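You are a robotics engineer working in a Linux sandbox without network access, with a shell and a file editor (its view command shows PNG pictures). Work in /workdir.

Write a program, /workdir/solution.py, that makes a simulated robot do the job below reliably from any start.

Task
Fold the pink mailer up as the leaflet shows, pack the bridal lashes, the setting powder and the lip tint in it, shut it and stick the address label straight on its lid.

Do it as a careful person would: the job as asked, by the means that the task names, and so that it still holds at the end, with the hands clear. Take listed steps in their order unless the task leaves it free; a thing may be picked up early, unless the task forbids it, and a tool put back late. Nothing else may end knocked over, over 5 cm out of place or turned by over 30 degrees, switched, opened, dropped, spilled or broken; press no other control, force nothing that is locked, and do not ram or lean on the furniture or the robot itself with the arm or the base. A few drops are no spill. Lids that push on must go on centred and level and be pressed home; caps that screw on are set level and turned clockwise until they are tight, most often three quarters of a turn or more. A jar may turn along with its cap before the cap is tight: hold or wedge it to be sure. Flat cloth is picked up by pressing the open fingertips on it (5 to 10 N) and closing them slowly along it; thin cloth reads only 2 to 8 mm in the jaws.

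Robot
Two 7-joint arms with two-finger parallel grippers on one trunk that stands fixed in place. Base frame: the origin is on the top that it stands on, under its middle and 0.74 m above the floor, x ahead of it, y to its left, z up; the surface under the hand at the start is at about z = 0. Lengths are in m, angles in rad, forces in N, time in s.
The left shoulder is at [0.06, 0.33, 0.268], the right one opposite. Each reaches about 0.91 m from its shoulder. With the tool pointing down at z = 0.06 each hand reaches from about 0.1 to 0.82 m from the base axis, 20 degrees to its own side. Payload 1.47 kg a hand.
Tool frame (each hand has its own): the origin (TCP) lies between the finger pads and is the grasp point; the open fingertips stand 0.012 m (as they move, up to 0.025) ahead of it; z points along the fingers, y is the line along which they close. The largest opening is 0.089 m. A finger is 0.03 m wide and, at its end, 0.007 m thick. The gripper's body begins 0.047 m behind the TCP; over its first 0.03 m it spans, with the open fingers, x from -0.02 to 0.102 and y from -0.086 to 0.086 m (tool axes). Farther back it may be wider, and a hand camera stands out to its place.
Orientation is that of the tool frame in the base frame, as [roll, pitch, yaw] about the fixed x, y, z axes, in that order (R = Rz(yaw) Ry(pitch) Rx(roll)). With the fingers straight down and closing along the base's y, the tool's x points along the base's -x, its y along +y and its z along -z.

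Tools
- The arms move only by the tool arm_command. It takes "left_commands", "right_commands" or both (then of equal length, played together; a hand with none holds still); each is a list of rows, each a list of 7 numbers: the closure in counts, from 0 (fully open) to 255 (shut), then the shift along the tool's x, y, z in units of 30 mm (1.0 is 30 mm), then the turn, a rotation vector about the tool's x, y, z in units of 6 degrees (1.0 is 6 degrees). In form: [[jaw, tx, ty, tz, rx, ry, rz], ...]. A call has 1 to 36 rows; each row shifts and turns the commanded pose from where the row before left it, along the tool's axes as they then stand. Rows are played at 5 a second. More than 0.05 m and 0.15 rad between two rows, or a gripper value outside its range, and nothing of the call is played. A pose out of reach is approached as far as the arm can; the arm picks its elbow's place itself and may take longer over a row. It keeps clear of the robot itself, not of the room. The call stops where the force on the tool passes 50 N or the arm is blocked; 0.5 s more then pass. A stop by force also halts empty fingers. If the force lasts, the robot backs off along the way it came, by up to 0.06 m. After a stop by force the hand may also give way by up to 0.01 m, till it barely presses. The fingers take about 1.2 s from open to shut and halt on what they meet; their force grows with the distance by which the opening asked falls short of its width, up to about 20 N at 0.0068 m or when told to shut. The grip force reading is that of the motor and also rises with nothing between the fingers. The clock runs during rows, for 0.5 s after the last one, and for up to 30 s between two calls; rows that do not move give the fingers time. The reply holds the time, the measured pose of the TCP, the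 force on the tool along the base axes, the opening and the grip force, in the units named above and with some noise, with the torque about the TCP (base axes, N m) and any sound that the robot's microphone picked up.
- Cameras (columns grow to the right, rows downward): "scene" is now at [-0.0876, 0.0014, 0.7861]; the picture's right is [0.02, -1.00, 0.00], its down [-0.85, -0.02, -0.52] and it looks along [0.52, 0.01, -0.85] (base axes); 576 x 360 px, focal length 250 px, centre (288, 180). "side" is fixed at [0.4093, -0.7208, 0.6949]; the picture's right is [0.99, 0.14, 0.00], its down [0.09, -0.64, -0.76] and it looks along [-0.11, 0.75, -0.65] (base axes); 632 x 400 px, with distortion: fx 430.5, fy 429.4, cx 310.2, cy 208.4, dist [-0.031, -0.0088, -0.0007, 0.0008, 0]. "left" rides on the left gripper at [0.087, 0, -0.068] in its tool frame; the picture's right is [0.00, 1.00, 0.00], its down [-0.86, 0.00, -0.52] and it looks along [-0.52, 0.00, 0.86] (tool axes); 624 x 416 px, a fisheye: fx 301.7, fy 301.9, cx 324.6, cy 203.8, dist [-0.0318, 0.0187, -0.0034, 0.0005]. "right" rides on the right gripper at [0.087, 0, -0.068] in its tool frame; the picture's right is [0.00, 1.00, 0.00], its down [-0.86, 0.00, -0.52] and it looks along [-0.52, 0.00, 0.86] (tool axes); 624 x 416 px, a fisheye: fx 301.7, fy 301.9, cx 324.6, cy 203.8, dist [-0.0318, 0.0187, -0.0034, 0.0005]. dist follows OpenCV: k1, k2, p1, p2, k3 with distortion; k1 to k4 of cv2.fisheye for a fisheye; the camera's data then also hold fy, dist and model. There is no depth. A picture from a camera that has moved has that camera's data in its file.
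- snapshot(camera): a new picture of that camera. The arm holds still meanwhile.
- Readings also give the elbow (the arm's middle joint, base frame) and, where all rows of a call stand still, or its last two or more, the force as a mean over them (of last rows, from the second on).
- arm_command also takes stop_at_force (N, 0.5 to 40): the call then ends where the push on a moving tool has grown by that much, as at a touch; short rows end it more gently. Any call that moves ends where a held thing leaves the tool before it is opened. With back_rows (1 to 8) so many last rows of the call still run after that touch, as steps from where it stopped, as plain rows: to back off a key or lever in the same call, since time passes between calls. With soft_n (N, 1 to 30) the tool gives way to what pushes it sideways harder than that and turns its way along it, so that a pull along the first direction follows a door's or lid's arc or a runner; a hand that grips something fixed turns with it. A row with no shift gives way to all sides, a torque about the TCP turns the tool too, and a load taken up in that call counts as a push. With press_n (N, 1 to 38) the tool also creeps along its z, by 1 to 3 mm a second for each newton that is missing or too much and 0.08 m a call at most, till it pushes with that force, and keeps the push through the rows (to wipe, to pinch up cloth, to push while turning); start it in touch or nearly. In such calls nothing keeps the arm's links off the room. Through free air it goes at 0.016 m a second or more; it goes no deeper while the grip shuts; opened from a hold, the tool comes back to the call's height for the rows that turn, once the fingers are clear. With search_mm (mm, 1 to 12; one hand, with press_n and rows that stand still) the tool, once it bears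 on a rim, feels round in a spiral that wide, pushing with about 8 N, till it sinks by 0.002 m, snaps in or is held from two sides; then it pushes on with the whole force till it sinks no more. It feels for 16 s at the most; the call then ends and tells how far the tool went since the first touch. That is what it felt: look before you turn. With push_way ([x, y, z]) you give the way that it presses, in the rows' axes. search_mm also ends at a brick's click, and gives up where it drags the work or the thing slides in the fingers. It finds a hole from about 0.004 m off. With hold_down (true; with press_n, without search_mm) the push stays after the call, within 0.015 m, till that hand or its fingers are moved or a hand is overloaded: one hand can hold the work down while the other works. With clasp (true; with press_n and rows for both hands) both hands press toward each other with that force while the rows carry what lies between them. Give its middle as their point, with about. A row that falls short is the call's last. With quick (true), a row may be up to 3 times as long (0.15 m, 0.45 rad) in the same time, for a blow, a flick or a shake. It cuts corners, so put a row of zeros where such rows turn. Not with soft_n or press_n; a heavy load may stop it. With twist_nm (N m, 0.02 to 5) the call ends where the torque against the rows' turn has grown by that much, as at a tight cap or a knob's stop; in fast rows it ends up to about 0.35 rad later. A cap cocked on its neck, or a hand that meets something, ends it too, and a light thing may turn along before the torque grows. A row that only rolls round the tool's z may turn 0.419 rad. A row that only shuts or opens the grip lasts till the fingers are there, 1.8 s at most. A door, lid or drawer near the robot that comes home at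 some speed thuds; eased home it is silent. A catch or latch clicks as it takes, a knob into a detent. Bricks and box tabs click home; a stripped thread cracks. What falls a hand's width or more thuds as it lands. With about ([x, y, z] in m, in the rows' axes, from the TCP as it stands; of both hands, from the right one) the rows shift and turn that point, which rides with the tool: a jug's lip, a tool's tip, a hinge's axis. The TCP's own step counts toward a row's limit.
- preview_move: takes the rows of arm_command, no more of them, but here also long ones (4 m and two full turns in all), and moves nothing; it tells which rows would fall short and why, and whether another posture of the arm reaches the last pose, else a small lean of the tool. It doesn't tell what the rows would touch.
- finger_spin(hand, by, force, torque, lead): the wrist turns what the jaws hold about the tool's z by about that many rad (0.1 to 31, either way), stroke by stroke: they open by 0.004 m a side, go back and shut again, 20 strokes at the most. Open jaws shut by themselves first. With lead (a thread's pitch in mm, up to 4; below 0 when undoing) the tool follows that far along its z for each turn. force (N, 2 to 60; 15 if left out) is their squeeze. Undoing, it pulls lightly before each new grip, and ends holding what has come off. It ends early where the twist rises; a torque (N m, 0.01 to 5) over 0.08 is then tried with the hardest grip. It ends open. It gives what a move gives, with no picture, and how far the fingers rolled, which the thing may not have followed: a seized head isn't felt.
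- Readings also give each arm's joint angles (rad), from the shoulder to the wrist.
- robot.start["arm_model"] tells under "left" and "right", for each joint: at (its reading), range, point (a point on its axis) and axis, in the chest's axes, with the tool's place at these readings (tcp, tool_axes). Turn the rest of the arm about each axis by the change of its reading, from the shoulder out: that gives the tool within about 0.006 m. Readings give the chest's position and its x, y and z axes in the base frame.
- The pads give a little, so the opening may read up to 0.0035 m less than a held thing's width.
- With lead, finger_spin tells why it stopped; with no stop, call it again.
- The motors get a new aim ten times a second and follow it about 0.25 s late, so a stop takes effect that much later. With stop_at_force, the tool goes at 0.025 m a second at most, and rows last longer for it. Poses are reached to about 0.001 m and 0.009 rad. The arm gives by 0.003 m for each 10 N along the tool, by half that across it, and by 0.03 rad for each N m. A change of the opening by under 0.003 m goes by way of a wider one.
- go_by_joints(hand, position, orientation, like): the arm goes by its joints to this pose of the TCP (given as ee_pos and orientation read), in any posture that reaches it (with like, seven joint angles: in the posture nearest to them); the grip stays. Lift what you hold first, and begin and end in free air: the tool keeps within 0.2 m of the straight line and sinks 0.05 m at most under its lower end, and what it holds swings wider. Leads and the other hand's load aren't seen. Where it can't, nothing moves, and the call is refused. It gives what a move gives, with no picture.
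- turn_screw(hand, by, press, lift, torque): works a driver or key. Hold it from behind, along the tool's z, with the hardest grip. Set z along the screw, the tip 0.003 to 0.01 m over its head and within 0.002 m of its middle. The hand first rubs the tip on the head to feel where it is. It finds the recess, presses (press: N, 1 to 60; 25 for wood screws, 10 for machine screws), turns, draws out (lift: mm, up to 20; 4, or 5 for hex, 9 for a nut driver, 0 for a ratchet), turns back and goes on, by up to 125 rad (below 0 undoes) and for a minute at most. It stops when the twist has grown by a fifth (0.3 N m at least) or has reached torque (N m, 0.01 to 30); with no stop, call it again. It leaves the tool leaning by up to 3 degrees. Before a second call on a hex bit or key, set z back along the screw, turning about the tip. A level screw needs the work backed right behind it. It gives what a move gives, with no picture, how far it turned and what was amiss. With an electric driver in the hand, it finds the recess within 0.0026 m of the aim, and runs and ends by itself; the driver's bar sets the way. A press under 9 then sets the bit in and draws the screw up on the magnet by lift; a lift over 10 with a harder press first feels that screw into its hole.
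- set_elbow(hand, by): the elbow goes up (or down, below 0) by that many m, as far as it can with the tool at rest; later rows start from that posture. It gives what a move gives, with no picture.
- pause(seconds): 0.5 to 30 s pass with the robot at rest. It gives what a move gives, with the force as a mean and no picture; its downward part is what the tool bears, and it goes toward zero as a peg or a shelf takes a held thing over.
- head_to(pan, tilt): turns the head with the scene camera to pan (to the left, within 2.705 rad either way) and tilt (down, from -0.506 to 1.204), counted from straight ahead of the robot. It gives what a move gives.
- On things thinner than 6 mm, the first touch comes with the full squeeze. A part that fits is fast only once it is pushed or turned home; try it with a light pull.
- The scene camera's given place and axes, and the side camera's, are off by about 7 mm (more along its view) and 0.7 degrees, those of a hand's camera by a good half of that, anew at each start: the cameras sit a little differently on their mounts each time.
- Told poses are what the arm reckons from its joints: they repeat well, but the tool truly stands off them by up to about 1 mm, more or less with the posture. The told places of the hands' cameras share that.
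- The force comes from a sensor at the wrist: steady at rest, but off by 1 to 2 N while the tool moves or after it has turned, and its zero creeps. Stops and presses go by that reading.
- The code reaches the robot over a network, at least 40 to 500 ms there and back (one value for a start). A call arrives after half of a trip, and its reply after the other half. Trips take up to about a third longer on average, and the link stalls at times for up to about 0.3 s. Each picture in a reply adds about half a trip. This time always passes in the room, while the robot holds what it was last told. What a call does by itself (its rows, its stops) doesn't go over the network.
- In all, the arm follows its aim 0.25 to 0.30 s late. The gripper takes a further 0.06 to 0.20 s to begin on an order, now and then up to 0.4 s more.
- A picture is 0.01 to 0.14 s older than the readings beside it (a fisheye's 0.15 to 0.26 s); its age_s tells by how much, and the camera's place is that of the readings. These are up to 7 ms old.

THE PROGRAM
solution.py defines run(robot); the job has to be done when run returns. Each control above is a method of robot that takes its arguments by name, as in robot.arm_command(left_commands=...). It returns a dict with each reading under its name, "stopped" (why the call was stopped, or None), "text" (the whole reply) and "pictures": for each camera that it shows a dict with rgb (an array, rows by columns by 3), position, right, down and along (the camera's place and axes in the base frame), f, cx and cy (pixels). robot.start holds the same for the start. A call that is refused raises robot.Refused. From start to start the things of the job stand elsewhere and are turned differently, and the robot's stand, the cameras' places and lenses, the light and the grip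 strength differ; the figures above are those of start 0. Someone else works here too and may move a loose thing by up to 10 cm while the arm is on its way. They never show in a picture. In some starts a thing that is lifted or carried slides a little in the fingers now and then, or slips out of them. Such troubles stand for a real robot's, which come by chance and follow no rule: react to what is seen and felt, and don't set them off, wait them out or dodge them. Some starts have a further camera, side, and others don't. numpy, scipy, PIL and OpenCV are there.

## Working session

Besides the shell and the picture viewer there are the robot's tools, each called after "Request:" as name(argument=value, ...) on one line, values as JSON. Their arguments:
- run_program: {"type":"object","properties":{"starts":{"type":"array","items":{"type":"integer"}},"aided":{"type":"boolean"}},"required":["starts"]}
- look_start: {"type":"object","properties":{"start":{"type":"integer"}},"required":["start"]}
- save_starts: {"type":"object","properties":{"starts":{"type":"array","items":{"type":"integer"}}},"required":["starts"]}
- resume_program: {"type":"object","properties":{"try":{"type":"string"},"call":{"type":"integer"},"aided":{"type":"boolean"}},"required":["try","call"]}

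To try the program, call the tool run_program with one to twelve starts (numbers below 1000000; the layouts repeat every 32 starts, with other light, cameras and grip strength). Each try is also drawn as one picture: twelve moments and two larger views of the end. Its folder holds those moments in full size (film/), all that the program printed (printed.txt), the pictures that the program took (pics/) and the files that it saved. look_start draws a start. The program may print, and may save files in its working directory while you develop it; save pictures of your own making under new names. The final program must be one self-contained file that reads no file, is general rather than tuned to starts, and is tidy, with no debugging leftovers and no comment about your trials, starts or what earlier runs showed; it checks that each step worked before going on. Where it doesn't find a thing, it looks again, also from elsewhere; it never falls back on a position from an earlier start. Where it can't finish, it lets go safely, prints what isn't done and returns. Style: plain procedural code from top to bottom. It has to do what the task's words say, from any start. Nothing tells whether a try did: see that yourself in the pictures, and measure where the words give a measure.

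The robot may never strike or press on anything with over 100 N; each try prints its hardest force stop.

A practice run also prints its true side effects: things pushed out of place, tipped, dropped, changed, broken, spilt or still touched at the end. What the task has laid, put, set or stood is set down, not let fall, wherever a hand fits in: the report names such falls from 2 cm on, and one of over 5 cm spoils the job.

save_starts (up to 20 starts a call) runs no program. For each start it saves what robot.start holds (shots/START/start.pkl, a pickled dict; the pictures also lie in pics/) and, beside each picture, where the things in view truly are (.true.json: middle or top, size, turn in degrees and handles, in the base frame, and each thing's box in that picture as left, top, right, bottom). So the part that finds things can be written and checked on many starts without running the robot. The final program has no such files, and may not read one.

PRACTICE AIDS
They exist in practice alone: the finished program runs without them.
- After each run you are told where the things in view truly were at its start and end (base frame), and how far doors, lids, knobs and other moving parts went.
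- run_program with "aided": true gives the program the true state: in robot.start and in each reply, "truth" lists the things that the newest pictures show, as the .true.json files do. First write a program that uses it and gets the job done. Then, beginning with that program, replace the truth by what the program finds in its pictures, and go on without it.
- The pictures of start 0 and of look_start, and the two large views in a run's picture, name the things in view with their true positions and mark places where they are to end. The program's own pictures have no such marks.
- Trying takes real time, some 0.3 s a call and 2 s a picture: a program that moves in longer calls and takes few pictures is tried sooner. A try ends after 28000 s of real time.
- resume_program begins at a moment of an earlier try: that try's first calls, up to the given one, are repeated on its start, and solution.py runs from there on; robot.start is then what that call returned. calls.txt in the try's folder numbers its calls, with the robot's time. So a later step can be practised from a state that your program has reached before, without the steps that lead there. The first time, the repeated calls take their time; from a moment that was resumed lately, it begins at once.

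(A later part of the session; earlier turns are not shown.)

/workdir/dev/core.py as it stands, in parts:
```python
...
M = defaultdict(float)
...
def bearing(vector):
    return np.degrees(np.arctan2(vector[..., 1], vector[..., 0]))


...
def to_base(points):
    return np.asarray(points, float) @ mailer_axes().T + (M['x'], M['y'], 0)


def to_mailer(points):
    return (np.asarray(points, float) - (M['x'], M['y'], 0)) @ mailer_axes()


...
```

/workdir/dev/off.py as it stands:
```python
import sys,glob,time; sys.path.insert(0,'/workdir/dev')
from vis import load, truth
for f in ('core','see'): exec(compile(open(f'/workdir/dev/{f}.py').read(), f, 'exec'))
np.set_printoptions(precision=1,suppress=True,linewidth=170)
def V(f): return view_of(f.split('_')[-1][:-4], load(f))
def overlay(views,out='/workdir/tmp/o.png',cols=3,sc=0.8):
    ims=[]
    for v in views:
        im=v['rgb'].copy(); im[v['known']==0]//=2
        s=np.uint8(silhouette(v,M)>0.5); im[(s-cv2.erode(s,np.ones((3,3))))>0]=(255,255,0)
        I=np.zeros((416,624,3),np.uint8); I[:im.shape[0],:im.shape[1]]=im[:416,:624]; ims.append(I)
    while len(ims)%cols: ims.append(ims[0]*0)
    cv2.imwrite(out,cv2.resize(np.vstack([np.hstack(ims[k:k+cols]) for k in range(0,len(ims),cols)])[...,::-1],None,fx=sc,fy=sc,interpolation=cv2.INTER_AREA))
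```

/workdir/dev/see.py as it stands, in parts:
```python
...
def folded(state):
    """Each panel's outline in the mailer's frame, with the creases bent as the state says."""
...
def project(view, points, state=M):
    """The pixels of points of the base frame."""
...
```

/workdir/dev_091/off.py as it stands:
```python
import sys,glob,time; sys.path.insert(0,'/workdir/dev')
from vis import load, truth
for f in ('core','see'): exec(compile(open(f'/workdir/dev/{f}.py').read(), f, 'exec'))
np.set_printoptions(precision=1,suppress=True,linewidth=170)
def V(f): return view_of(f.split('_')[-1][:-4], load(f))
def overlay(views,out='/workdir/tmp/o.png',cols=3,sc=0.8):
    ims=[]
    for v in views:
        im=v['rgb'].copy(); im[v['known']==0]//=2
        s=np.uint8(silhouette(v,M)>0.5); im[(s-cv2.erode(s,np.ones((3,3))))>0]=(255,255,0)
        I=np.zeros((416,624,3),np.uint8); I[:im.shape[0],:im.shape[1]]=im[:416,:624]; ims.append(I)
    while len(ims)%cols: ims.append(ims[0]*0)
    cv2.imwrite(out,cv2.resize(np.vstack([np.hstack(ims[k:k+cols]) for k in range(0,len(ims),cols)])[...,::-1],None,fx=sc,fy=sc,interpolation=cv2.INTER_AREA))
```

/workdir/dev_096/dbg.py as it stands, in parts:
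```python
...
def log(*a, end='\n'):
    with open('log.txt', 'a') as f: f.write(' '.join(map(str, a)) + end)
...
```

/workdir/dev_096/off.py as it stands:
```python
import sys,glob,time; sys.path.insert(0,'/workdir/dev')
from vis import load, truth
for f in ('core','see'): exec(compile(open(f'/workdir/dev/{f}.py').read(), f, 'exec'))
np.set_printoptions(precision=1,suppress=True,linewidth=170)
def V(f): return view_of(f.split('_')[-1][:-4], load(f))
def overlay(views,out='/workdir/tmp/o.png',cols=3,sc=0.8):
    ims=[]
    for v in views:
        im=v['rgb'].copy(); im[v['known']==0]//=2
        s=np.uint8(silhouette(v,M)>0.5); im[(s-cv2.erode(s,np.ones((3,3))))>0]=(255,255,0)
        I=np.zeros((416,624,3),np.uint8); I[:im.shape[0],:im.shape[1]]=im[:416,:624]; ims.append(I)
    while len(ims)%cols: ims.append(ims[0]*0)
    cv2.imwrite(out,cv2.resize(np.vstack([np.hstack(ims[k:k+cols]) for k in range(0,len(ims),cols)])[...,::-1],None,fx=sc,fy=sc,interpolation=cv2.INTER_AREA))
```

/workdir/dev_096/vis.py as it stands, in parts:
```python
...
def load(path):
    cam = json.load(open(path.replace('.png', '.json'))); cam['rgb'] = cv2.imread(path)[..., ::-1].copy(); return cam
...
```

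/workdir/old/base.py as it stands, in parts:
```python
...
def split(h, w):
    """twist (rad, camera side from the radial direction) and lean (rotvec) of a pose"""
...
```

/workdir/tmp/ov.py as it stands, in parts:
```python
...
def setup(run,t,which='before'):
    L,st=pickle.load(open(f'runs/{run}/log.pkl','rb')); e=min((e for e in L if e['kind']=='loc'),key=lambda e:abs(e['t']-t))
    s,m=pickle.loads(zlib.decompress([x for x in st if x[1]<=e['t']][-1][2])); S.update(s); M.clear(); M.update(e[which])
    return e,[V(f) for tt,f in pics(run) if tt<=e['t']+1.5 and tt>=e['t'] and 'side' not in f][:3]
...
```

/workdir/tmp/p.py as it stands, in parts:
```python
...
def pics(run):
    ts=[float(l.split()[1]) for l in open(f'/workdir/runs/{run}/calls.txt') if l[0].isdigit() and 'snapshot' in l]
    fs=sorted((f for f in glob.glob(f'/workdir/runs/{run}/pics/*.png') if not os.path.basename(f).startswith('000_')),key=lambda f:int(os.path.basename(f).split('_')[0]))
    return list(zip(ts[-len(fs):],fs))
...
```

```bash
cd /workdir && cat dev/see.py
```

```text
# ---------------------------------------------------------------- the mailer's shape

def panel(parent, hinge, axis, corners, mirror=False):
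    """A panel of the flat blank: the panel it hangs on, its crease, and its outline on three layers of the card."""
    corners = np.array(corners + [(-x, y) for x, y in corners[::-1]] * mirror, float)
    edge = np.vstack([np.linspace(a, b, int(np.linalg.norm(b - a) // 28) + 1, endpoint=False)
                      for a, b in zip(corners, np.roll(corners, -1, 0))])
    return parent, np.r_[hinge, 1.5], np.r_[axis, 0], np.array([np.c_[edge, np.full(len(edge), z)] for z in (0.2, 1.5, 2.8)])


def blank():
    panels = {'base': panel(None, (0, 51.5), (-1, 0), [(93.3, -51.5), (93.3, 51.5)], True),
              'front': panel('base', (0, -51.5), (-1, 0), [(90, -51.5), (90, -120.3), (10, -120.3), (5, -112)], True),
              'back': panel('base', (0, 51.5), (1, 0), [(90, 51.5), (90, 120.4)], True),
              'lid': panel('back', (0, 120.4), (1, 0), [(82, 120.4), (82, 220.1)], True),
              'tuck': panel('lid', (0, 220.1), (1, 0), [(77, 220.1), (77, 262), (70.5, 275.5), (57, 282)], True)}
    for name, parent, corners in (('wing', 'lid', [(82, 122), (120, 141), (141, 165), (141, 192), (82, 212)]),
                                  ('front ear', 'front', [(90, -55.5), (135.5, -55.5), (135.5, -101), (111, -117), (90, -117)]),
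                                  ('back ear', 'back', [(90, 55.5), (135.5, 55.5), (135.5, 101), (111, 117), (90, 117)]),
                                  ('outer', 'base', [(93.3, -53), (162.3, -53), (162.3, 53), (93.3, 53)]),
                                  ('top', 'outer', [(162.3, -50), (169.3, -50), (169.3, 50), (162.3, 50)]),
                                  ('inner', 'top', [(169.3, -49.2), (236.4, -46.1), (236.4, 46.1), (169.3, 49.2)])):
        for side in SIDES:
            panels[name, side] = panel(parent if parent in panels else (parent, side), (side * corners[0][0], 0), (0, -side),
                                       [(side * x, y) for x, y in corners])
    return panels


PANELS = blank()


def folded(state):
    """Each panel's outline in the mailer's frame, with the creases bent as the state says."""
    frames, outlines = {None: (np.eye(3), np.zeros(3))}, {}
    for name, (parent, hinge, axis, outline) in PANELS.items():
        axes, origin = frames[parent]
        bent = axes @ turn(axis, state.get(name, 0))
        frames[name] = bent, origin + (axes - bent) @ hinge
        outlines[name] = outline @ bent.T + frames[name][1]
    return outlines


# ---------------------------------------------------------------- seeing

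def view_of(camera, picture):
    """A picture with its redness, blueness and brightness against the table's green, and how pink each pixel is."""
    logs = np.log(cv2.GaussianBlur(picture['rgb'].astype(np.float32), (0, 0), 0.7) + 8)
    red, blue, light = logs[..., 0] - logs[..., 1], logs[..., 2] - logs[..., 1], logs[..., 1]
    if camera not in S['table']:
        greenish = (light > 4.3) & (np.maximum(red, blue) < 0.04) & (red + blue < -0.12)
        counts, reds, blues = np.histogram2d(red[greenish], blue[greenish], 100, [(-0.4, 0.1)] * 2)
        peak = np.unravel_index(cv2.GaussianBlur(counts, (0, 0), 2).argmax(), counts.shape)
        S['table'][camera] = float(reds[peak[0]]), float(blues[peak[1]]), float(np.percentile(light[greenish], 70))
    red, blue, light = (layer - table for layer, table in zip((red, blue, light), S['table'][camera]))
    pinkness = np.minimum(red / 0.44, (red + 2 * blue) / 0.74)
    ground = (light > -1.45) & ((pinkness < 0.14) | (blue < 0.02) & (red < 0.26))
    known = cv2.morphologyEx(np.uint8(ground | (pinkness > 0.7) & (light + red > -1.3)), cv2.MORPH_OPEN, np.ones((2, 2)))
    known = cv2.morphologyEx(known, cv2.MORPH_CLOSE, np.ones((7, 7)))
    if camera in HANDS:
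        known[int(picture['cy'] + 0.55 * picture['f']):] = 0
    return dict(picture, camera=camera, red=red, blue=blue, light=light, known=np.float32(known),
                pink=np.clip((pinkness - 0.25) / 0.5, 0, 1), green=(light > -1.45) & (np.hypot(red, blue) < 0.08))


def camera_pose(view, state):
    """A view's place and axes. The state holds how far each camera sits off what is told."""
    error = np.array([state.get((view['camera'], k), 0) for k in range(6)])
    axes = np.array([view['right'], view['down'], view['along']]).T
    return 1000 * np.array(view['position']) + axes @ error[:3], axes @ turn(error[3:], 0.2)


def project(view, points, state=M):
    """The pixels of points of the base frame."""
    place, axes = camera_pose(view, state)
    seen = (points - place) @ axes
    if view.get('model') == 'fisheye':
        radius = np.hypot(seen[..., 0], seen[..., 1]) + 1e-9
        angle = np.arctan2(radius, seen[..., 2])
        scale = angle * np.polyval([*view['dist'][::-1], 1], angle ** 2) / radius
    else:
        scale = 1 / np.maximum(seen[..., 2], 1)
    return seen[..., :2] * scale[..., None] * (view['f'], view.get('fy', view['f'])) + (view['cx'], view['cy'])


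def cast(view, pixels, height):
    """Where the rays of pixels meet a level plane."""
    place, axes = camera_pose(view, M)
    flat = (pixels - np.array([view['cx'], view['cy']], float)) / (view['f'], view.get('fy', view['f']))
    if view.get('model') == 'fisheye':
        flat = cv2.fisheye.undistortPoints(flat[None], np.eye(3), np.array(view['dist'], float))[0]
    rays = np.c_[flat, np.ones(len(flat))] @ axes.T
    return place + rays * (height - place[2]) / np.minimum(rays[:, 2:], -0.05)


def from_above(view, layer, centre, reach, cell):
    """A layer of a view as a square map of the level plane about a point: x along its columns, y along its rows."""
    steps = np.arange(-reach, reach + cell / 2, cell)
    pixels = project(view, np.stack(np.meshgrid(steps, steps, 0.0), -1)[:, :, 0] + centre).astype(np.float32)
    return cv2.remap(np.float32(layer), pixels, None, cv2.INTER_LINEAR)


def silhouette(view, state):
    outlines = [layer for outline in folded(state).values() for layer in outline]
    pixels = project(view, np.vstack(outlines) @ turn('z', state['yaw']).T + (state['x'], state['y'], 0), state)
    image = np.zeros(2 * np.array(view['pink'].shape), np.uint8)
    for polygon in np.split(np.int32(np.clip(pixels, -2000, 2000) * 32 + 8.5), np.cumsum([len(o) for o in outlines])[:-1]):
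        cv2.fillPoly(image, [polygon], 255, cv2.LINE_8, 4)
    return cv2.resize(image, None, fx=0.5, fy=0.5, interpolation=cv2.INTER_AREA) / np.float32(255)


def misfit(view, state, blur):
    wrong = (silhouette(view, state) - view['pink']) * view['known']
    return cv2.GaussianBlur(cv2.resize(wrong, None, fx=1 / blur, fy=1 / blur, interpolation=cv2.INTER_AREA), (0, 0), 1).ravel()


def fit(views, doubts, blurs=(16, 8, 4, 2)):
    """Adjusts the doubted entries of M, each with its likely error, till the mailer's outline matches the views."""
    keys, firmness = list(doubts), 1 / np.array(list(doubts.values()), float) ** 2
    prior = np.array([M[key] for key in keys])
    for blur in blurs:
        for _ in range(8):
            normal, pull = np.diag(firmness), firmness * (prior - [M[key] for key in keys])
            for view in views:
                wrong = misfit(view, M, blur)
                slopes = np.zeros((len(keys), len(wrong)), np.float32)
                for k, key in enumerate(keys):
                    if key[0] not in S['table'] or key[0] == view['camera']:
                        more, less = (misfit(view, {**M, key: M[key] + step * blur}, blur) for step in (0.35, -0.35))
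                        slopes[k] = (more - less) / (0.7 * blur)
                weighed = slopes * (blur ** 3 / 4 / (1 + 40 / blur * wrong ** 2))
                normal, pull = normal + weighed @ slopes.T, pull - weighed @ wrong
            change = np.clip(np.linalg.solve(normal, pull), -1.5 * blur, 1.5 * blur)
            for key, by in zip(keys, change):
                M[key] += by
            if abs(change).max() < 0.3 * blur:
                break


def find_blank(view):
    """Sets the flat blank's place from one wide view."""
    centre, cell = np.array([220.0, 0, 3]), 6
    evidence = from_above(view, (2 * view['pink'] - 1) * view['known'], centre, 600, cell)
    matches = []
    for yaw in range(-180, 180, 5):
        shape = np.zeros((105, 105), np.float32)
        for outline in folded({}).values():
            cv2.fillPoly(shape, [np.int32((outline[0] @ turn('z', yaw).T)[:, :2] / cell + 52.5)], 1)
        _, score, _, corner = cv2.minMaxLoc(cv2.matchTemplate(evidence, 2 * shape - cv2.dilate(shape, np.ones((7, 7))), cv2.TM_CCORR))
        matches.append((score / shape.sum(), *(centre[:2] - 600 + cell * (np.array(corner) + 52)), yaw))
    score, M['x'], M['y'], M['yaw'] = max(matches)
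    return score


def colour_of(view, name, slack):
    red, blue, light = view['red'], view['blue'], view['light']
    return np.uint8({POWDER: (light < 1.2 * slack - 0.6) & (red > 0) & (red < 0.42 + slack / 2) & (blue < 0.3),
                     LASHES: (red < slack / 3 - 0.12) & (blue > -0.05) & (blue < 0.24),
                     TINT: (red > 0.15) & (blue > 0.3 - slack / 3) & (blue > 0.8 * red),
                     LABEL: (light > -0.1 - slack) & (red + blue > 0.1) & (red > -0.05) & (red < 0.29)}[name])


def shows(view, name, centre):
    return from_above(view, colour_of(view, name, 0.15), centre, SIZE[name][1] / 2, 2).mean() > 0.25


def patches(view, name, top):
    """Each patch with a thing's colour and about its size, as points of the plane of its top."""
    for slack in (-0.25, 0, 0.25):
        coloured = cv2.morphologyEx(colour_of(view, name, slack), cv2.MORPH_CLOSE, np.ones((3, 3)))
        for contour in cv2.findContours(coloured, cv2.RETR_LIST, cv2.CHAIN_APPROX_NONE)[0]:
            if cv2.contourArea(contour, oriented=True) > -60:
                continue
            rim = cast(view, contour[:, 0], top)
            if 40 < np.ptp(rim, axis=0).max() < 150:
                filled = from_above(view, cv2.drawContours(0 * coloured, [contour], 0, 1, -1), rim.mean(0), 80, 1) > 0.5
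                smooth = cv2.morphologyEx(np.uint8(filled), cv2.MORPH_OPEN, cv2.getStructuringElement(cv2.MORPH_ELLIPSE, (15, 15)))
                if smooth.any():
                    yield rim.mean(0) + np.pad(np.argwhere(smooth.T) - 80, ((0, 0), (0, 1)))


def sightings(view, name, top):
    """The likeness, top centre and yaw of each patch that may be the thing. A label has its feeder to its left."""
    for points in patches(view, name, top):
        centre, sides, yaw = cv2.minAreaRect(np.float32(points[:, :2]))
        centre, yaw = np.r_[centre, top], yaw + 90 * (sides[0] < sides[1])
        wrong = np.r_[np.sort(sides)[::-1] - SIZE[name][:2], 60 * (1 - len(points) / np.prod(sides))]
        sight = 1000 * np.array(view['position']) - centre
        likeness = np.exp(-wrong @ wrong / (90 if name == LABEL else 250)) * sight[2] / np.linalg.norm(sight)
        if name == LABEL:
            slate = (view['light'] < -0.25) & (view['blue'] > 0.05) & (view['blue'] < 0.28) & (view['red'] < 0.25)
            backing, yaw = max((from_above(view, slate, centre + 60 * heading(way + 90), 24, 4).mean(), way) for way in (yaw, yaw + 180))
            likeness *= backing
        if likeness > 0.15:
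            yield likeness, centre, yaw


def find(views, name, top, near=None):
    """The top centre and yaw of a thing as the views back them best, or None."""
    seen = [sighting for view in views for sighting in sightings(view, name, top)]
    backing = [sum(other[0] * np.exp(-np.linalg.norm(other[1] - centre) / 15) for other in seen)
               * (1 if near is None else np.exp(-np.sum((centre - near)[:2] ** 2) / 250 ** 2)) for _, centre, _ in seen]
    return seen[np.argmax(backing)][1:] if max(backing, default=0) > 0.3 else None


def look(*cameras):
    wait(0.5)
    return [view_of(camera, S['robot'].snapshot(camera=camera)['pictures'][camera]) for camera in cameras]


def bareness(views):
    """The share of the mailer's silhouette that isn't pink."""
    covered = [cv2.erode(silhouette(view, M), np.ones((4, 4))) * view['known'] for view in views]
    return sum((part * (1 - view['pink'])).sum() for part, view in zip(covered, views)) / (sum(part.sum() for part in covered) + 1)


def locate(*creases):
    """Looks where the mailer lies now and how far the named creases are bent; searches wider if it isn't as expected."""
    views, before = look(*HANDS, 'scene'), dict(M)
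    if S['packed'] and M['lid'] < 80:
        stack = to_base([(x, y, z) for x in (-56, 56) for y in (-28, 36) for z in (3, 74)])
        for view in views:
            cv2.fillConvexPoly(view['known'], cv2.convexHull(np.int32(project(view, stack))), 0)

    def wrongness(change):
        return sum((misfit(view, {**M, **change}, 4) ** 2).sum() for view in views)

    def try_out(changes):
        fit(views, {'x': 60, 'y': 60, 'yaw': 20}, (16, 8))
        best = min(changes, key=wrongness)
        if wrongness(best) < 0.8 * wrongness({}):
            M.update(best)

    for shift in [None, 0 * UP] + [70 * heading(way) for way in range(0, 360, 60)]:
        if shift is not None:
            M.clear()
            M.update(before, x=before['x'] + shift[0], y=before['y'] + shift[1])
            loose = not any(M['outer', side] for side in SIDES)
            creases = list(dict.fromkeys(['back'] * loose + ['lid', *creases]))
            if loose:
                try_out([{'base': base, 'back': back, 'lid': lid} for back in range(0, 91, 10) for lid in (-25, 0) for base in (0, back)])
        for crease in creases:
            try_out([{crease: angle} for angle in range(-70 * (crease == 'lid'), 111, 10)])
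        fit(views, {'x': 30, 'y': 30, 'yaw': 15, **{crease: 15 for crease in [*creases] + ['base'] * bool(M['base'])}}, (8, 4, 2))
        if bareness(views) < 0.045:
            return
    M.clear()
    M.update(before)
    raise Failed('the mailer does not look as it should')
```

```bash
cd /workdir && sed -n '/pack the setting/,$p' runs/099_start15/log.txt | cut -c1-220 | head -50; cat tmp/p.py; python3 tmp/p.py 3 0.8 099_start15:370-396:right
```

```text
# pack the setting powder t360.5
  loc t367 (446,-17,79) l=-26/-28 d=-0.9,-0.8,0.0 b0.1 0s
  find settin ('223,-290,180', '4.1,0,0,0')
  find settin ('226,-289,180', '6.6,0.6,0,0')
  find settin None
  FAIL it is not seen in the mailer pack:1179 <module>:74
  at fail t394 L(234,92,236)F(0,0,0)o88.8 R(0,4,127)F(0,0,0)o88.8 fw=90/90 bw=84/86 l=-26/-28 d=13.8,-3,-4.0
  loc t401 (452,-3,76) l=-26/-28 d=-1.1,-0.5,-0.6 b3.1 0s
  elbow t408 right 45,-78,-27,170,-30,79,27 -> 21,-71,-6,172,-7,71,6
  find settin None
  find settin None
  elbow t419 right -6,-73,23,170,19,75,25 -> 19,-68,1,171,-5,72,46
  find settin None
  find settin None
  elbow t427 left 33,-69,-29,159,-33,74,24 -> 2,-60,-7,161,-7,64,-1
  find settin None
  elbow t432 left -20,-54,-29,153,-22,69,-8 -> -42,-48,-13,153,-6,65,-24
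  elbow t434 right -3,-63,-39,151,-35,77,4 -> -39,-48,-15,153,-8,65,-23
  find settin None
  elbow t440 left 3,-54,30,155,25,77,-15 -> 20,-48,17,156,13,72,-3
  elbow t442 right 5,-53,29,155,23,76,-13 -> 30,-47,9,156,7,71,4
  find settin None
  elbow t449 right -39,-65,-28,162,-29,72,23 -> -67,-57,-6,163,-5,64,1
  find settin None
  find settin None
  elbow t465 right -46,-40,47,134,29,77,88 -> -14,-27,23,136,11,70,105
  loc t466 (452,-3,76) l=-26/-28 d=-1,-0.6,-0.6 b3.5 0s
  find settin None
  find settin None
  elbow t482 right -6,-72,22,170,18,74,25 -> -5,-72,22,170,17,74,25
  find settin None
  find settin None
  find settin None
  elbow t496 left -20,-54,-29,153,-22,69,-9 -> -40,-48,-14,153,-7,65,-23
  elbow t497 right -5,-62,-38,151,-34,75,2 -> -47,-47,-9,154,-2,64,-28
  find settin None
  elbow t504 left 3,-53,29,154,24,77,-14 -> 24,-47,13,155,10,72,0
  elbow t506 right -3,-56,34,154,28,79,-19 -> 22,-48,15,156,12,72,-2
  find settin None
  elbow t513 left -43,-63,-25,162,-26,70,20 -> -63,-58,-9,163,-9,64,4
  elbow t514 right -47,-62,-23,162,-24,69,18 -> -58,-59,-14,163,-14,65,9
  find settin None
  find settin None
  elbow t527 left -41,-36,44,134,25,75,92 -> -15,-27,24,135,12,70,104
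# clear the hands t531.1
# p.py cols scale RUN:t0-t1:cams[:x0,y0,x1,y1] ...   montage of a run's pictures by time -> tmp/o.png
import sys,glob,os,cv2,numpy as np
def pics(run):
    ts=[float(l.split()[1]) for l in open(f'/workdir/runs/{run}/calls.txt') if l[0].isdigit() and 'snapshot' in l]
    fs=sorted((f for f in glob.glob(f'/workdir/runs/{run}/pics/*.png') if not os.path.basename(f).startswith('000_')),key=lambda f:int(os.path.basename(f).split('_')[0]))
    return list(zip(ts[-len(fs):],fs))
if __name__=='__main__':
    if os.path.exists('/workdir/tmp/o.png'): os.remove('/workdir/tmp/o.png')
    cols,sc=int(sys.argv[1]),float(sys.argv[2]); ims=[]
    for a in sys.argv[3:]:
        run,span,cams,*crop=a.split(':'); t0,t1=map(float,span.split('-'))
        for t,f in pics(run):
            cam=f.split('_')[-1][:-4]
            if t0<=t<=t1 and cam in cams:
                im=cv2.imread(f)
                if crop: x0,y0,x1,y1=map(int,crop[0].split(',')); im=im[y0:y1,x0:x1]
                im=cv2.resize(im,None,fx=sc,fy=sc,interpolation=cv2.INTER_CUBIC if sc>1 else cv2.INTER_AREA)
                cv2.putText(im,f"{run.split('start')[1]} {t:.0f}s {os.path.basename(f)[:-4]}",(4,14),0,0.45,(0,255,255),1); ims.append(im)
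    H=max(i.shape[0] for i in ims);W=max(i.shape[1] for i in ims); cols=min(cols,len(ims))
    M=np.zeros(((len(ims)+cols-1)//cols*H,cols*W,3),np.uint8)
    for k,i in enumerate(ims): M[k//cols*H:k//cols*H+i.shape[0],k%cols*W:k%cols*W+i.shape[1]]=i
    cv2.imwrite('/workdir/tmp/o.png',M); print(len(ims),M.shape)
4 (666, 1497, 3)
```

View /workdir/tmp/o.png

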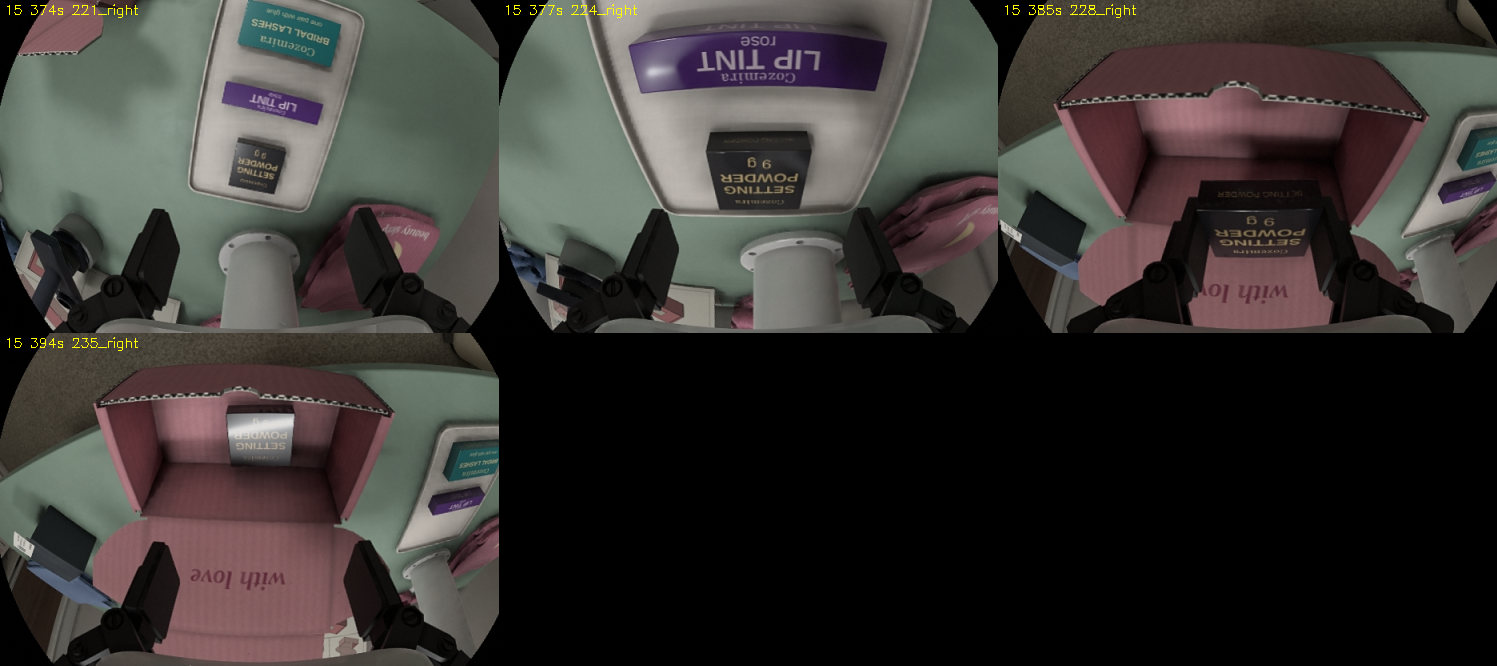

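```bash
cd /workdir && cat tmp/j.py | head -30; python3 tmp/j.py 099_start15 365 395 | cut -c1-230; cat tmp/tops.py; python3 tmp/tops.py $(ls runs | grep -E '^09[79]_')
```

```text
import sys,pickle,numpy as np
L=pickle.load(open(f'runs/{sys.argv[1]}/log.pkl','rb')); L=L[0] if isinstance(L,tuple) else L
a,b=map(float,sys.argv[2:4])
f=lambda v,d=0:','.join(f'{round(float(x),d)+0:g}' for x in v)
for e in L:
    if a<=e['t']<=b and 'hand' in e: print(f"{e['t']:.0f}",e['hand'][0],' '.join(str(e['at']).split('<mod')[0].split()[:2]),'' if e['ok'] else 'STOP','tip',f(e.get('tip',[]),1),'F',f(e['F']),'q',f(np.degrees(e['q1'])),'o%.1f'%e.get('opening',0))
366 r travel:283 park:580  tip -253.8,-0.4,234.8 F 0,0,0 q 3,-25,7,136,3,69,109 o88.8
372 r travel:283 sight:1105  tip -298.7,132.9,166.3 F 0,0,0 q 27,-73,-13,172,-14,73,12 o88.8
376 r travel:283 pick_up:1142  tip -311.1,167.7,43.4 F 0,0,0 q 27,-34,-21,173,-11,54,19 o88.8
380 r pick_up:1150 pack:1173  tip -309.8,166.9,8.3 F 0,0,0 q 29,-23,-23,175,-10,43,17 o55.9
384 r travel:283 pack:1174  tip 1.4,6.2,85.9 F 0,0,0 q 43,21,-9,108,16,63,36 o55.9
388 r set_down:1130 pack:1177  tip -1,4.4,15.9 F 0,0,-1 q 44,29,-10,110,19,54,33 o55.9
390 r set_down:1132 pack:1177  tip -0.7,4.6,7.8 F 0,0,0 q 44,30,-10,110,19,53,32 o55.9
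391 r set_down:1134 pack:1177  tip -1.1,4.8,97.1 F 0,0,0 q 44,20,-11,108,16,64,36 o64.1
393 r pack:1178  tip -0.3,4.3,127.4 F 0,0,0 q 44,18,-11,106,15,68,37 o88.8
import sys,pickle
for r in sys.argv[1:]:
    L,St=pickle.load(open(f'runs/{r}/log.pkl','rb')); out=[]; last=None
    for e in L:
        if e['kind']=='loc':
            g=lambda n:round(e['truth'][n]['now']) if n in e['truth'] else '-'
            v=(g('left wall top'),g('right wall top'),g('back wall'))
            st=[s[0] for s in St if s[1]<e['t']][-1]
            if v!=last and v[:2] not in((0,0),('-','-')): out.append(f"{st[:4]+st.split()[-1][:4]}:{v[0]}/{v[1]}/b{v[2]}"); last=v
    print(r,*out)
097_start0 creawall:0/-/b0 creawall:0/-/b28 lockside:-/0/b81 lockside:93/-/b88 lockside:93/1/b- lockside:92/-/b88 lockside:92/94/b85 packpowd:92/94/b- foldwing:92/94/b85 foldwing:91/93/b88 foldwing:91/93/b- foldwing:91/93/b88 foldwing:91/93/b89 bendflap:91/93/b86 shutlid:91/93/b- makelabe:88/91/b-
097_start1 creawall:0/-/b0 creawall:0/-/b28
097_start10 creawall:0/-/b0 creawall:0/-/b28 raiswall:0/-/b27 lockside:94/-/b88 lockside:94/1/b- lockside:94/-/b88 lockside:93/94/b87 packpowd:93/94/b- foldwing:93/94/b85 foldwing:93/94/b- foldwing:93/94/b90 foldwing:93/94/b- foldwing:93/94/b90 foldwing:93/94/b91 bendflap:92/93/b91 shutlid:92/93/b- makelabe:90/91/b-
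097_start11 creawall:0/-/b- creawall:-/0/b0 raiswall:-/0/b46 raiswall:0/-/b- lockside:0/-/b84 lockside:0/-/b83 lockside:-/85/b83 lockside:1/85/b- lockside:-/85/b83 lockside:85/85/b83 packpowd:85/85/b- foldwing:85/85/b83 foldwing:84/84/b86 foldwing:84/84/b- foldwing:84/84/b86 foldwing:84/84/b- foldwing:84/83/b- foldwing:84/83/b82 bendflap:83/83/b82 bendflap:83/83/b- bendflap:83/83/b82 bendflap:83/83/b- bendflap:83/83/b82
097_start18 creawall:-/0/b- creawall:0/-/b0 raiswall:0/-/b46 raiswall:-/0/b- lockside:86/-/b83 lockside:86/1/b- lockside:86/-/b83 lockside:86/85/b83 packpowd:86/85/b- foldwing:86/85/b83 foldwing:86/85/b- foldwing:86/85/b91 foldwing:86/85/b- foldwing:86/85/b89 bendflap:85/85/b88 shutlid:85/85/b- makelabe:80/79/b-
097_start20 creawall:0/-/b0 creawall:0/-/b28 raiswall:-/0/b- lockside:94/-/b88 lockside:94/-/b- lockside:94/-/b88 lockside:94/94/b88 packpowd:94/94/b- foldwing:94/94/b85 foldwing:94/94/b91 foldwing:94/94/b- foldwing:94/93/b91 foldwing:93/93/b91 bendflap:93/93/b90 shutlid:93/93/b- makelabe:92/92/b-
097_start22 creawall:0/-/b0 creawall:0/-/b29 raiswall:0/-/b28 lockside:70/-/b87 lockside:70/1/b- lockside:94/-/b91 lockside:94/1/b- lockside:94/-/b91 lockside:94/94/b89 packpowd:94/94/b- foldwing:94/94/b85 foldwing:93/93/b90 foldwing:93/93/b- foldwing:93/93/b90 foldwing:93/93/b91 bendflap:92/93/b91 shutlid:92/93/b- makelabe:89/91/b-
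097_start3 creawall:0/-/b0 creawall:0/-/b28 lockside:-/0/b81 lockside:94/-/b88 lockside:94/1/b- lockside:94/-/b88 lockside:93/89/b87 packpowd:93/89/b- foldwing:93/89/b84 foldwing:93/89/b88 foldwing:93/89/b- foldwing:93/89/b88 foldwing:93/89/b89 bendflap:93/89/b87 shutlid:92/89/b- makelabe:90/88/b-
097_start5 creawall:0/-/b0 creawall:0/-/b29 raiswall:0/-/b28 raiswall:0/-/b- lockside:94/-/b88 lockside:94/1/b- lockside:94/-/b88 lockside:94/93/b85 packpowd:94/93/b- foldwing:94/93/b85 foldwing:94/93/b88 foldwing:94/93/b- foldwing:94/93/b88 foldwing:93/92/b91 bendflap:93/92/b88 shutlid:92/92/b- makelabe:90/90/b-
097_start6 creawall:-/0/b- raiswall:0/-/b47 raiswall:-/0/b- lockside:-/0/b77 lockside:-/0/b86 lockside:88/-/b83 lockside:88/1/b- lockside:88/-/b83 lockside:88/87/b83 packpowd:88/87/b- foldwing:88/87/b83 foldwing:88/87/b- foldwing:88/87/b91 foldwing:88/87/b- foldwing:88/87/b91 foldwing:87/87/b91 bendflap:86/85/b91 shutlid:86/86/b- makelabe:82/82/b91
097_start7 creawall:0/-/b- raiswall:0/-/b46 raiswall:-/0/b- lockside:-/0/b77 lockside:91/-/b85 lockside:91/1/b- lockside:91/-/b85 lockside:91/-/b84 lockside:91/90/b84 packpowd:91/90/b- foldwing:91/90/b84 foldwing:90/90/b- foldwing:90/90/b91 foldwing:90/90/b- foldwing:90/90/b91 bendflap:90/90/b88 shutlid:89/90/b- shutlid:88/90/b91 makelabe:83/84/b91
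097_start9 creawall:-/0/b- raiswall:-/0/b46 raiswall:0/-/b- lockside:0/-/b78 lockside:-/94/b85 lockside:-/94/b- lockside:-/94/b85 lockside:-/94/b84 lockside:93/94/b85 packpowd:93/94/b- foldwing:93/94/b85 foldwing:93/93/b84 foldwing:93/93/b- foldwing:93/93/b84 foldwing:93/93/b86 bendflap:93/93/b84 shutlid:92/93/b84 shutlid:92/92/b- makelabe:88/89/b91
099_start1 creawall:0/-/b0 creawall:0/-/b28 raiswall:0/-/b27 lockside:94/-/b87 lockside:94/1/b- lockside:94/-/b87 lockside:94/-/b86 lockside:94/93/b86 packpowd:94/93/b- foldwing:93/93/b88 foldwing:93/93/b- foldwing:93/93/b88 foldwing:93/92/b89 shutlid:93/92/b86 shutlid:92/92/b- makelabe:90/90/b-
099_start11 creawall:0/-/b- creawall:-/0/b0 raiswall:-/0/b47 raiswall:0/-/b47 raiswall:0/-/b- lockside:0/-/b87 lockside:-/90/b84 lockside:-/90/b- lockside:-/90/b84 lockside:-/90/b83 lockside:1/90/b-
099_start12 creawall:0/-/b0 creawall:0/-/b29 raiswall:0/-/b28 lockside:-/0/b80 lockside:90/-/b86 lockside:90/1/b- lockside:90/-/b86 lockside:90/94/b86 packpowd:90/94/b- foldwing:90/94/b85 foldwing:89/94/b89 foldwing:89/94/b- foldwing:89/94/b89 foldwing:89/93/b89 shutlid:89/93/b86 shutlid:88/93/b- makelabe:85/91/b-
099_start15 creawall:0/-/b0 creawall:0/-/b28 lockside:-/0/b82 lockside:-/0/b80 lockside:93/-/b87 lockside:93/-/b- lockside:93/-/b87 lockside:93/92/b84 packpowd:93/92/b-
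099_start16 creawall:-/0/b- raiswall:0/-/b47 raiswall:-/0/b- lockside:-/0/b77 lockside:-/0/b88 lockside:92/-/b84 lockside:92/-/b- lockside:92/-/b84 lockside:92/91/b84 packpowd:92/91/b- foldwing:92/91/b84 foldwing:91/90/b85 foldwing:91/90/b- foldwing:91/90/b85 foldwing:90/90/b86 shutlid:90/90/b84 shutlid:90/90/b- makelabe:84/84/b-
099_start21 creawall:0/-/b0 creawall:0/-/b29 lockside:90/-/b87 lockside:90/1/b- lockside:90/-/b87 lockside:90/89/b84 packpowd:90/89/b- foldwing:90/89/b84 foldwing:90/89/b89 foldwing:90/89/b- foldwing:90/89/b89 foldwing:90/89/b91 shutlid:90/89/b85 shutlid:89/89/b- makelabe:87/86/b-
099_start25 creawall:0/-/b0 creawall:0/-/b28 lockside:94/-/b88 lockside:94/1/b- lockside:94/-/b88 lockside:93/93/b88 packpowd:93/93/b- foldwing:93/93/b85 foldwing:93/93/b91 foldwing:93/93/b- foldwing:93/93/b91 foldwing:93/93/b88 shutlid:93/92/b87 shutlid:92/92/b- makelabe:90/90/b-
099_start27 creawall:0/-/b0 creawall:0/-/b28 lockside:-/0/b81 lockside:80/-/b82 lockside:80/1/b- lockside:80/-/b82 lockside:80/80/b82 packpowd:80/80/b- foldwing:80/80/b82 foldwing:80/80/b90 foldwing:80/80/b- foldwing:80/80/b90 shutlid:79/80/b87 shutlid:79/80/b- makelabe:77/78/b-
099_start29 creawall:0/-/b- creawall:-/0/b0 raiswall:-/0/b46 raiswall:0/-/b- lockside:0/-/b78 lockside:0/-/b85 lockside:-/87/b83 lockside:1/87/b- lockside:-/87/b83 lockside:85/87/b83 packpowd:85/87/b- foldwing:85/87/b83 foldwing:85/86/b- foldwing:85/86/b83 foldwing:85/86/b- foldwing:85/86/b83 foldwing:84/86/b84 shutlid:84/86/b86 shutlid:84/85/b- makelabe:-/81/b91
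099_start4 creawall:0/-/b0 creawall:0/-/b29 raiswall:0/-/b28 lockside:94/-/b88 lockside:94/-/b- lockside:94/-/b88 lockside:94/94/b85 packpowd:94/94/b- foldwing:94/94/b85 foldwing:93/93/b88 foldwing:93/93/b- foldwing:93/93/b88 foldwing:93/93/b91 shutlid:93/93/b86 shutlid:92/93/b- makelabe:91/92/b-
099_start5 creawall:0/-/b0 creawall:0/-/b29 raiswall:0/-/b28 raiswall:0/-/b- lockside:94/-/b87 lockside:94/1/b- lockside:94/-/b87 lockside:94/94/b87 packpowd:94/94/b- foldwing:94/93/b89 foldwing:94/93/b- foldwing:94/93/b89 foldwing:93/93/b89 shutlid:93/93/b85 shutlid:92/93/b- makelabe:91/91/b-
099_start8 creawall:-/0/b- raiswall:0/-/b46 raiswall:-/0/b- lockside:-/0/b76 lockside:94/-/b85 lockside:94/-/b- lockside:94/-/b85 lockside:94/-/b84 lockside:93/92/b84 packpowd:93/92/b- foldwing:93/91/b84 foldwing:93/91/b- foldwing:93/91/b84 shutlid:92/91/b84 shutlid:91/91/b- makelabe:87/86/b91
```

```bash
cd /workdir && cat tmp/ov.py; cat dev/dbg.py; cat dev/mk.py; awk '$2>362 && $2<396' runs/099_start15/calls.txt | cut -c1-150
```

```text
# ov.py RUN t [k=v,...]: overlay of the locate at about time t
exec(open('/workdir/dev/off.py').read()); sys.path.insert(0,'tmp'); from p import pics
import pickle,zlib
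def setup(run,t,which='before'):
    L,st=pickle.load(open(f'runs/{run}/log.pkl','rb')); e=min((e for e in L if e['kind']=='loc'),key=lambda e:abs(e['t']-t))
    s,m=pickle.loads(zlib.decompress([x for x in st if x[1]<=e['t']][-1][2])); S.update(s); M.clear(); M.update(e[which])
    return e,[V(f) for tt,f in pics(run) if tt<=e['t']+1.5 and tt>=e['t'] and 'side' not in f][:3]
def zoom(vs,r=110,k=2):
    ims=[]
    for v in vs:
        c=np.int32(project(v,to_base([(0,0,35)]))[0]); im=cv2.resize(v['rgb'],None,fx=k,fy=k,interpolation=cv2.INTER_CUBIC)
        for o in folded(M).values(): cv2.polylines(im,[np.int32((project(v,to_base(o[1]))+0.5)*k)],True,(255,255,0))
        im=np.pad(im,((r*k,)*2,(r*k,)*2,(0,0))); ims.append(im[c[1]*k:c[1]*k+2*r*k,c[0]*k:c[0]*k+2*r*k])
    cv2.imwrite('tmp/o.png',np.hstack(ims)[...,::-1])
if __name__=='__main__':
    e,vs=setup(sys.argv[1],float(sys.argv[2]),*sys.argv[3:4]); print([round(float(bareness([v])),3) for v in vs]); zoom(vs,*map(int,sys.argv[4:]))

import sys, pickle, traceback, time, zlib, base64
np.set_printoptions(suppress=True, precision=1, linewidth=170)
T = {}; FRESH = set(); STATES = []; LOG = []; RESUME = None; STOP = None; SPY = ()
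def log(*a, end='\n'):
    with open('log.txt', 'a') as f: f.write(' '.join(map(str, a)) + end)
def fm(v, d=1): return ','.join(f'{round(float(x), d) + 0:g}' for x in v)
def short(n): return ''.join(w[0] for w in n.split())
def where_from(k=4):
    f = sys._getframe(1); names = []
    while f:
        if f.f_code.co_name not in ('play', 'move', 'expect', 'call', 'nudge', 'attempt', 'run'): names.append(f'{f.f_code.co_name}:{f.f_lineno}')
        f = f.f_back
    return ' '.join(names[:k])
def take(r):
    for t in r.get('truth') or []:
        n = t['name'].replace('pink mailer ', ''); T[n] = t; FRESH.add(n)
class Proxy:
    def __init__(s, r): s.r = r; s.start = r.start; s.Refused = r.Refused
    def __getattr__(s, n):
        def call(**k):
            try: r = getattr(s.r, n)(**k)
            except s.Refused as e: log('  REFUSED', n, e, where_from()); raise
            if n != 'snapshot': FRESH.clear()
            take(r)
            if n == 'set_elbow': log('  elbow', f"t{r['time_s']:.0f}", k['hand'], fm(np.degrees(S['reply'][k['hand'] + '_joint angles']), 0), '->', fm(np.degrees(r[k['hand'] + '_joint angles']), 0))
            odd = [l for l in r.get('text', '').split('\n') if any(w in l for w in ('out of reach', 'limit', 'blocked', 'heard', 'stopped in')) and 'stop_at_force' not in k and n != 'set_elbow']
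            if odd: log(f"   ! t{r.get('time_s', 0):.0f}", ' | '.join(odd).replace('; the commanded pose is now the measured one', '')[:200], where_from(2))
            return r
        return call
def snap(*cams):
    for c in cams:
        if c in CAMS: S['robot'].snapshot(camera=c)
def tip(h, spot=TIP):
    p, R = pose(h); return to_mailer(p + R @ np.array(spot, float))
NAMES = {'front wall': 'front', 'back wall': 'back', 'lid': 'lid', 'tuck flap': 'tuck',
         **{f'{w} {a}': (b, s) for w, s in (('left', -1), ('right', 1)) for a, b in (('front ear', 'front ear'), ('back ear', 'back ear'), ('outer wall', 'outer'), ('wall top', 'top'), ('inner wall', 'inner'), ('lid wing', 'wing'))}}
def state():
    s = ' '.join(f"{short(n)}={T[n]['now']:.0f}/{M[k]:.0f}" for n, k in NAMES.items() if n in FRESH and (abs(T[n]['now'] - M[k]) > 3.5 or isinstance(k, str) and abs(M[k]) > 3))
    if 'pink mailer' in FRESH:
        m = T['pink mailer']; s += f" d={fm(to_mailer(1000 * np.array(m['centre']))[:2])},{wrap(m['yaw'] - M['yaw']):.1f}" + (f" tilt={m['tilt']}" if m['tilt'] else '')
    return s
def check(tag='', hands=HANDS):
    log(f"  {tag} t{S['reply']['time_s']:.0f}", *[f"{h[0].upper()}({fm(tip(h), 0)})F({fm(force(h) @ mailer_axes(), 0)})o{opening(h):.1f}" for h in hands], state())
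_locate, _expect, _attempt, _play, _run, _find, _bare, _plan, _survey = locate, expect, attempt, play, run, find, bareness, plan, survey
def bareness(v):
    S['bare'] = _bare(v); return S['bare']
def locate(*c):
    t = time.process_time(); before = dict(M)
    try: _locate(*c)
    finally:
        log(f"  loc t{S['reply']['time_s']:.0f} ({fm([M['x'], M['y'], M['yaw']], 0)})", state(), f"b{100 * S['bare']:.1f} {time.process_time() - t:.0f}s")
        LOG.append(dict(kind='loc', t=S['reply']['time_s'], before=before, after=dict(M), creases=c, truth={n: T[n] for n in FRESH}))
def find(views, name, top, near=None):
    r = _find(views, name, top, near)
    log('  find', name[:6], r and (fm([*r[0][:2], r[1]], 0), name in T and fm([*(r[0] - 1000 * np.array(T[name]['centre']))[:2], wrap(r[1] - T[name]['yaw'], 90), T[name]['tilt']])))
    return r
_line = label_line
def label_line(*a):
    r = _line(*a); t = T.get(LABEL)
    log('  line', fm(r), t and (fm([*to_mailer(1000 * np.array(t['centre'])), wrap(t['yaw'] - M['yaw'], 180), t['tilt']]), t['foot_top_z']), state()); return r
def expect(c, trouble):
    if not c: log('  FAIL', trouble, where_from(2)); snap('scene', 'side'); check('at fail')
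    _expect(c, trouble)
def attempt(aim, *a):
    if STOP and aim.startswith(STOP): snap('scene', 'side'); check('stop'); raise KeyboardInterrupt
    log(f"# {aim} t{S['reply']['time_s']:.1f}")
    STATES.append((aim, S['reply']['time_s'], zlib.compress(pickle.dumps(({k: (np.float16(np.minimum(v, 90)) if k == 'room' else v) for k, v in S.items() if k not in ('robot', 'reply', 'reviewed')}, dict(M))))))
    return _attempt(aim, *a)
SLOW = ()
def play(ways, step=45.0, **options):
    if not options and where_from(1).split(':')[0] in SLOW and len(ways) == 1 and len(*ways.values()) > 1:
        (h, way), = ways.items()
        for w in way:
            if not _play({h: [w]}, step): return False
            snap('side' if 'side' in CAMS else 'scene', partner(h)); check(where_from(1), (h,))
        return True
    before = {h: (S['aim'][h], list(S['reply'][h + '_joint angles'])) for h in ways}
    ok = _play(ways, step, **options); at_ = where_from()
    for h, way in ways.items():
        LOG.append(dict(kind='play', hand=h, q0=before[h][1], q1=list(S['reply'][h + '_joint angles']), ok=ok, t=S['reply']['time_s'], F=force(h), at=at_, tip=tip(h), opening=opening(h),
                        path=[before[h][0]] + way))
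    if any(n + ':' in at_ for n in SPY): snap('side' if 'side' in CAMS else 'scene'); check(at_.split()[0])
    return ok
def survey():
    if not RESUME: return _survey()
    s, m = pickle.loads(zlib.decompress(base64.b64decode(RESUME[1]))); S.update(s); S['room'] = S['room'].astype(float); M.update(m)
def plan():
    if RESUME: yaw, M['yaw'] = M['yaw'], (90 if np.isfinite(S['edge']) else -90)
    steps = _plan()
    if RESUME: M['yaw'] = yaw
    while RESUME and not steps[0][0].startswith(RESUME[0]): steps.pop(0)
    return steps
def run(robot):
    global CAMS
    take(robot.start); CAMS = list(robot.start['pictures']) if not RESUME else RESUME[2]
    robot = Proxy(robot)
    if 'left_ee_pos' not in robot.start: robot.start = robot.pause(seconds=0.5)
    try: _run(robot)
    except KeyboardInterrupt: pass
    except Exception: log(traceback.format_exc()); raise
    finally: pickle.dump((LOG, STATES), open('log.pkl', 'wb'))
# usage: mk.py [final] [from=RUN_startS:aim] [stop=aim] [spy=f1,f2] [extra=file]
import sys,pickle,base64,glob,os,py_compile
os.chdir('/workdir'); o=dict((a.split('=',1)+[1])[:2] for a in sys.argv[1:])
s=''.join(open(f'dev/{f}.py').read() for f in ('core','see','room','fold','shut','main'))
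if 'final' not in o:
    s=s.replace("    if margin[spans] > min(","    log('  room', where_from(3).split()[-1], fm(start, 0), fm([margin[spans]], 0), '->', fm(places[tuple(cells[0])], 0), fm([margin[tuple(cells[0])], cost[tuple(cells[0])]], 0))\n    if margin[spans] > min(")
    s+=open('dev/dbg.py').read()
    if 'stop' in o: s+=f"STOP = {o['stop']!r}\n"
    if 'spy' in o: s+=f"SPY = {o['spy'].split(',')!r}\n"
    if 'slow' in o: s+=f"SLOW = {o['slow'].split(',')!r}\n"
    if 'extra' in o: s+=open(o['extra']).read()
    if 'from' in o:
        run,aim=o['from'].split(':'); st=[x for x in pickle.load(open(f'runs/{run}/log.pkl','rb'))[1] if x[0].startswith(aim)][0]
        calls=[l.split() for l in open(f'runs/{run}/calls.txt') if l[0].isdigit()]
        print('resume',run,'call',[c[0] for c in calls if float(c[1])<=st[1]+0.06 and c[3]!='snapshot'][-1],st[:2],[' '.join(c) for c in calls if abs(float(c[1])-st[1])<1.5])
        cams=['scene','left','right']+['side']*bool(glob.glob(f"runs/*_{run.split('_')[1]}/pics/*side.png"))
        s+=f"RESUME = ({st[0]!r}, {base64.b64encode(st[2])!r}, {cams!r})\n"
open('solution.py','w').write(s); py_compile.compile('solution.py',doraise=True)
181 363.3 s arm_command
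182 365.8 s arm_command
183 366.9 s pause
184 367.1 s snapshot
185 367.3 s snapshot
186 367.5 s snapshot
187 372.2 s arm_command
188 373.3 s pause
189 373.5 s snapshot
190 375.5 s arm_command
191 376.6 s pause
192 377.0 s snapshot
193 380.5 s arm_command
194 384.0 s arm_command
195 385.1 s pause
196 385.3 s snapshot
197 387.5 s arm_command
198 389.6 s arm_command
199 391.2 s arm_command
200 392.6 s arm_command
201 393.8 s pause
202 393.9 s snapshot
203 394.2 s snapshot
204 394.4 s snapshot
205 395.8 s arm_command
```

```bash
cd /workdir && cat > tmp/a.py <<'E'
exec(open('tmp/ov.py').read().split("if __name__")[0])
run='099_start15'
e,vs=setup(run,367,'after')
ims=[]
for t,f in pics(run):
    if 372<t<395 and ('right' in f or 'side' in f or 'scene' in f) and 'side' not in f:
        v=V(f); im=v['rgb'].copy()
        for o in folded(M).values(): cv2.polylines(im,[np.int32(project(v,to_base(o[1])))],True,(255,255,0))
        ims.append(cv2.resize(im,(500,333)))
ims+= [0*ims[0]]*(6-len(ims))
cv2.imwrite('tmp/o.png',np.vstack([np.hstack(ims[:3]),np.hstack(ims[3:6])])[...,::-1])
L,st=pickle.load(open(f'runs/{run}/log.pkl','rb'))
for x in L:
    if x['kind']=='play' and 371<x['t']<385:
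        print(x['t'],x['at'])
        for w in x['path']: print('  ',np.round(to_mailer(w[0])),round(float(bearing(w[1][:,0])-M['yaw'])))
E
python3 tmp/a.py
```

```text
372.2 travel:283 sight:1105 pick_up:1140 pack:1173
   [-254.   -3.  260.] -180
   [-254.   -3.  260.] -180
   [-257.    6.  255.] -173
   [-259.   15.  251.] -166
   [-262.   24.  247.] -159
   [-264.   33.  242.] -151
   [-267.   42.  238.] -144
   [-270.   50.  234.] -137
   [-272.   59.  229.] -130
   [-275.   68.  225.] -123
   [-278.   77.  221.] -116
   [-281.   85.  216.] -109
   [-284.   94.  212.] -102
   [-287.  103.  207.] -95
   [-290.  111.  203.] -87
   [-293.  120.  199.] -80
   [-292.  119.  194.] -73
   [-299.  137.  190.] -66
   [-299.  137.  190.] -66
375.5 travel:283 pick_up:1142 pack:1173 <module>:74
   [-300.  136.  191.] -65
   [-300.  136.  191.] -65
   [-298.  133.  160.] -69
   [-301.  140.  129.] -72
   [-303.  146.   99.] -76
   [-310.  161.   68.] -79
   [-310.  161.   68.] -79
380.5 pick_up:1150 pack:1173 <module>:74 _run_code:88
   [-310.  161.   68.] -79
   [-310.  161.   68.] -79
   [-309.  160.   58.] -79
   [-309.  160.   33.] -79
   [-309.  160.   33.] -79
384.0 travel:283 pack:1174 <module>:74 _run_code:88
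   [-309.  160.   33.] -79
   [-309.  160.  130.] -79
   [-287.  136.  130.] -80
   [-261.  111.  130.] -81
   [-231.   88.  130.] -83
   [-199.   66.  130.] -84
   [-164.   47.  130.] -85
   [-126.   30.  130.] -86
   [-86.  16. 130.] -88
   [-44.   6. 130.] -89
   [  0.  -2. 130.] -90
   [ -0.  -2. 112.] -90
```

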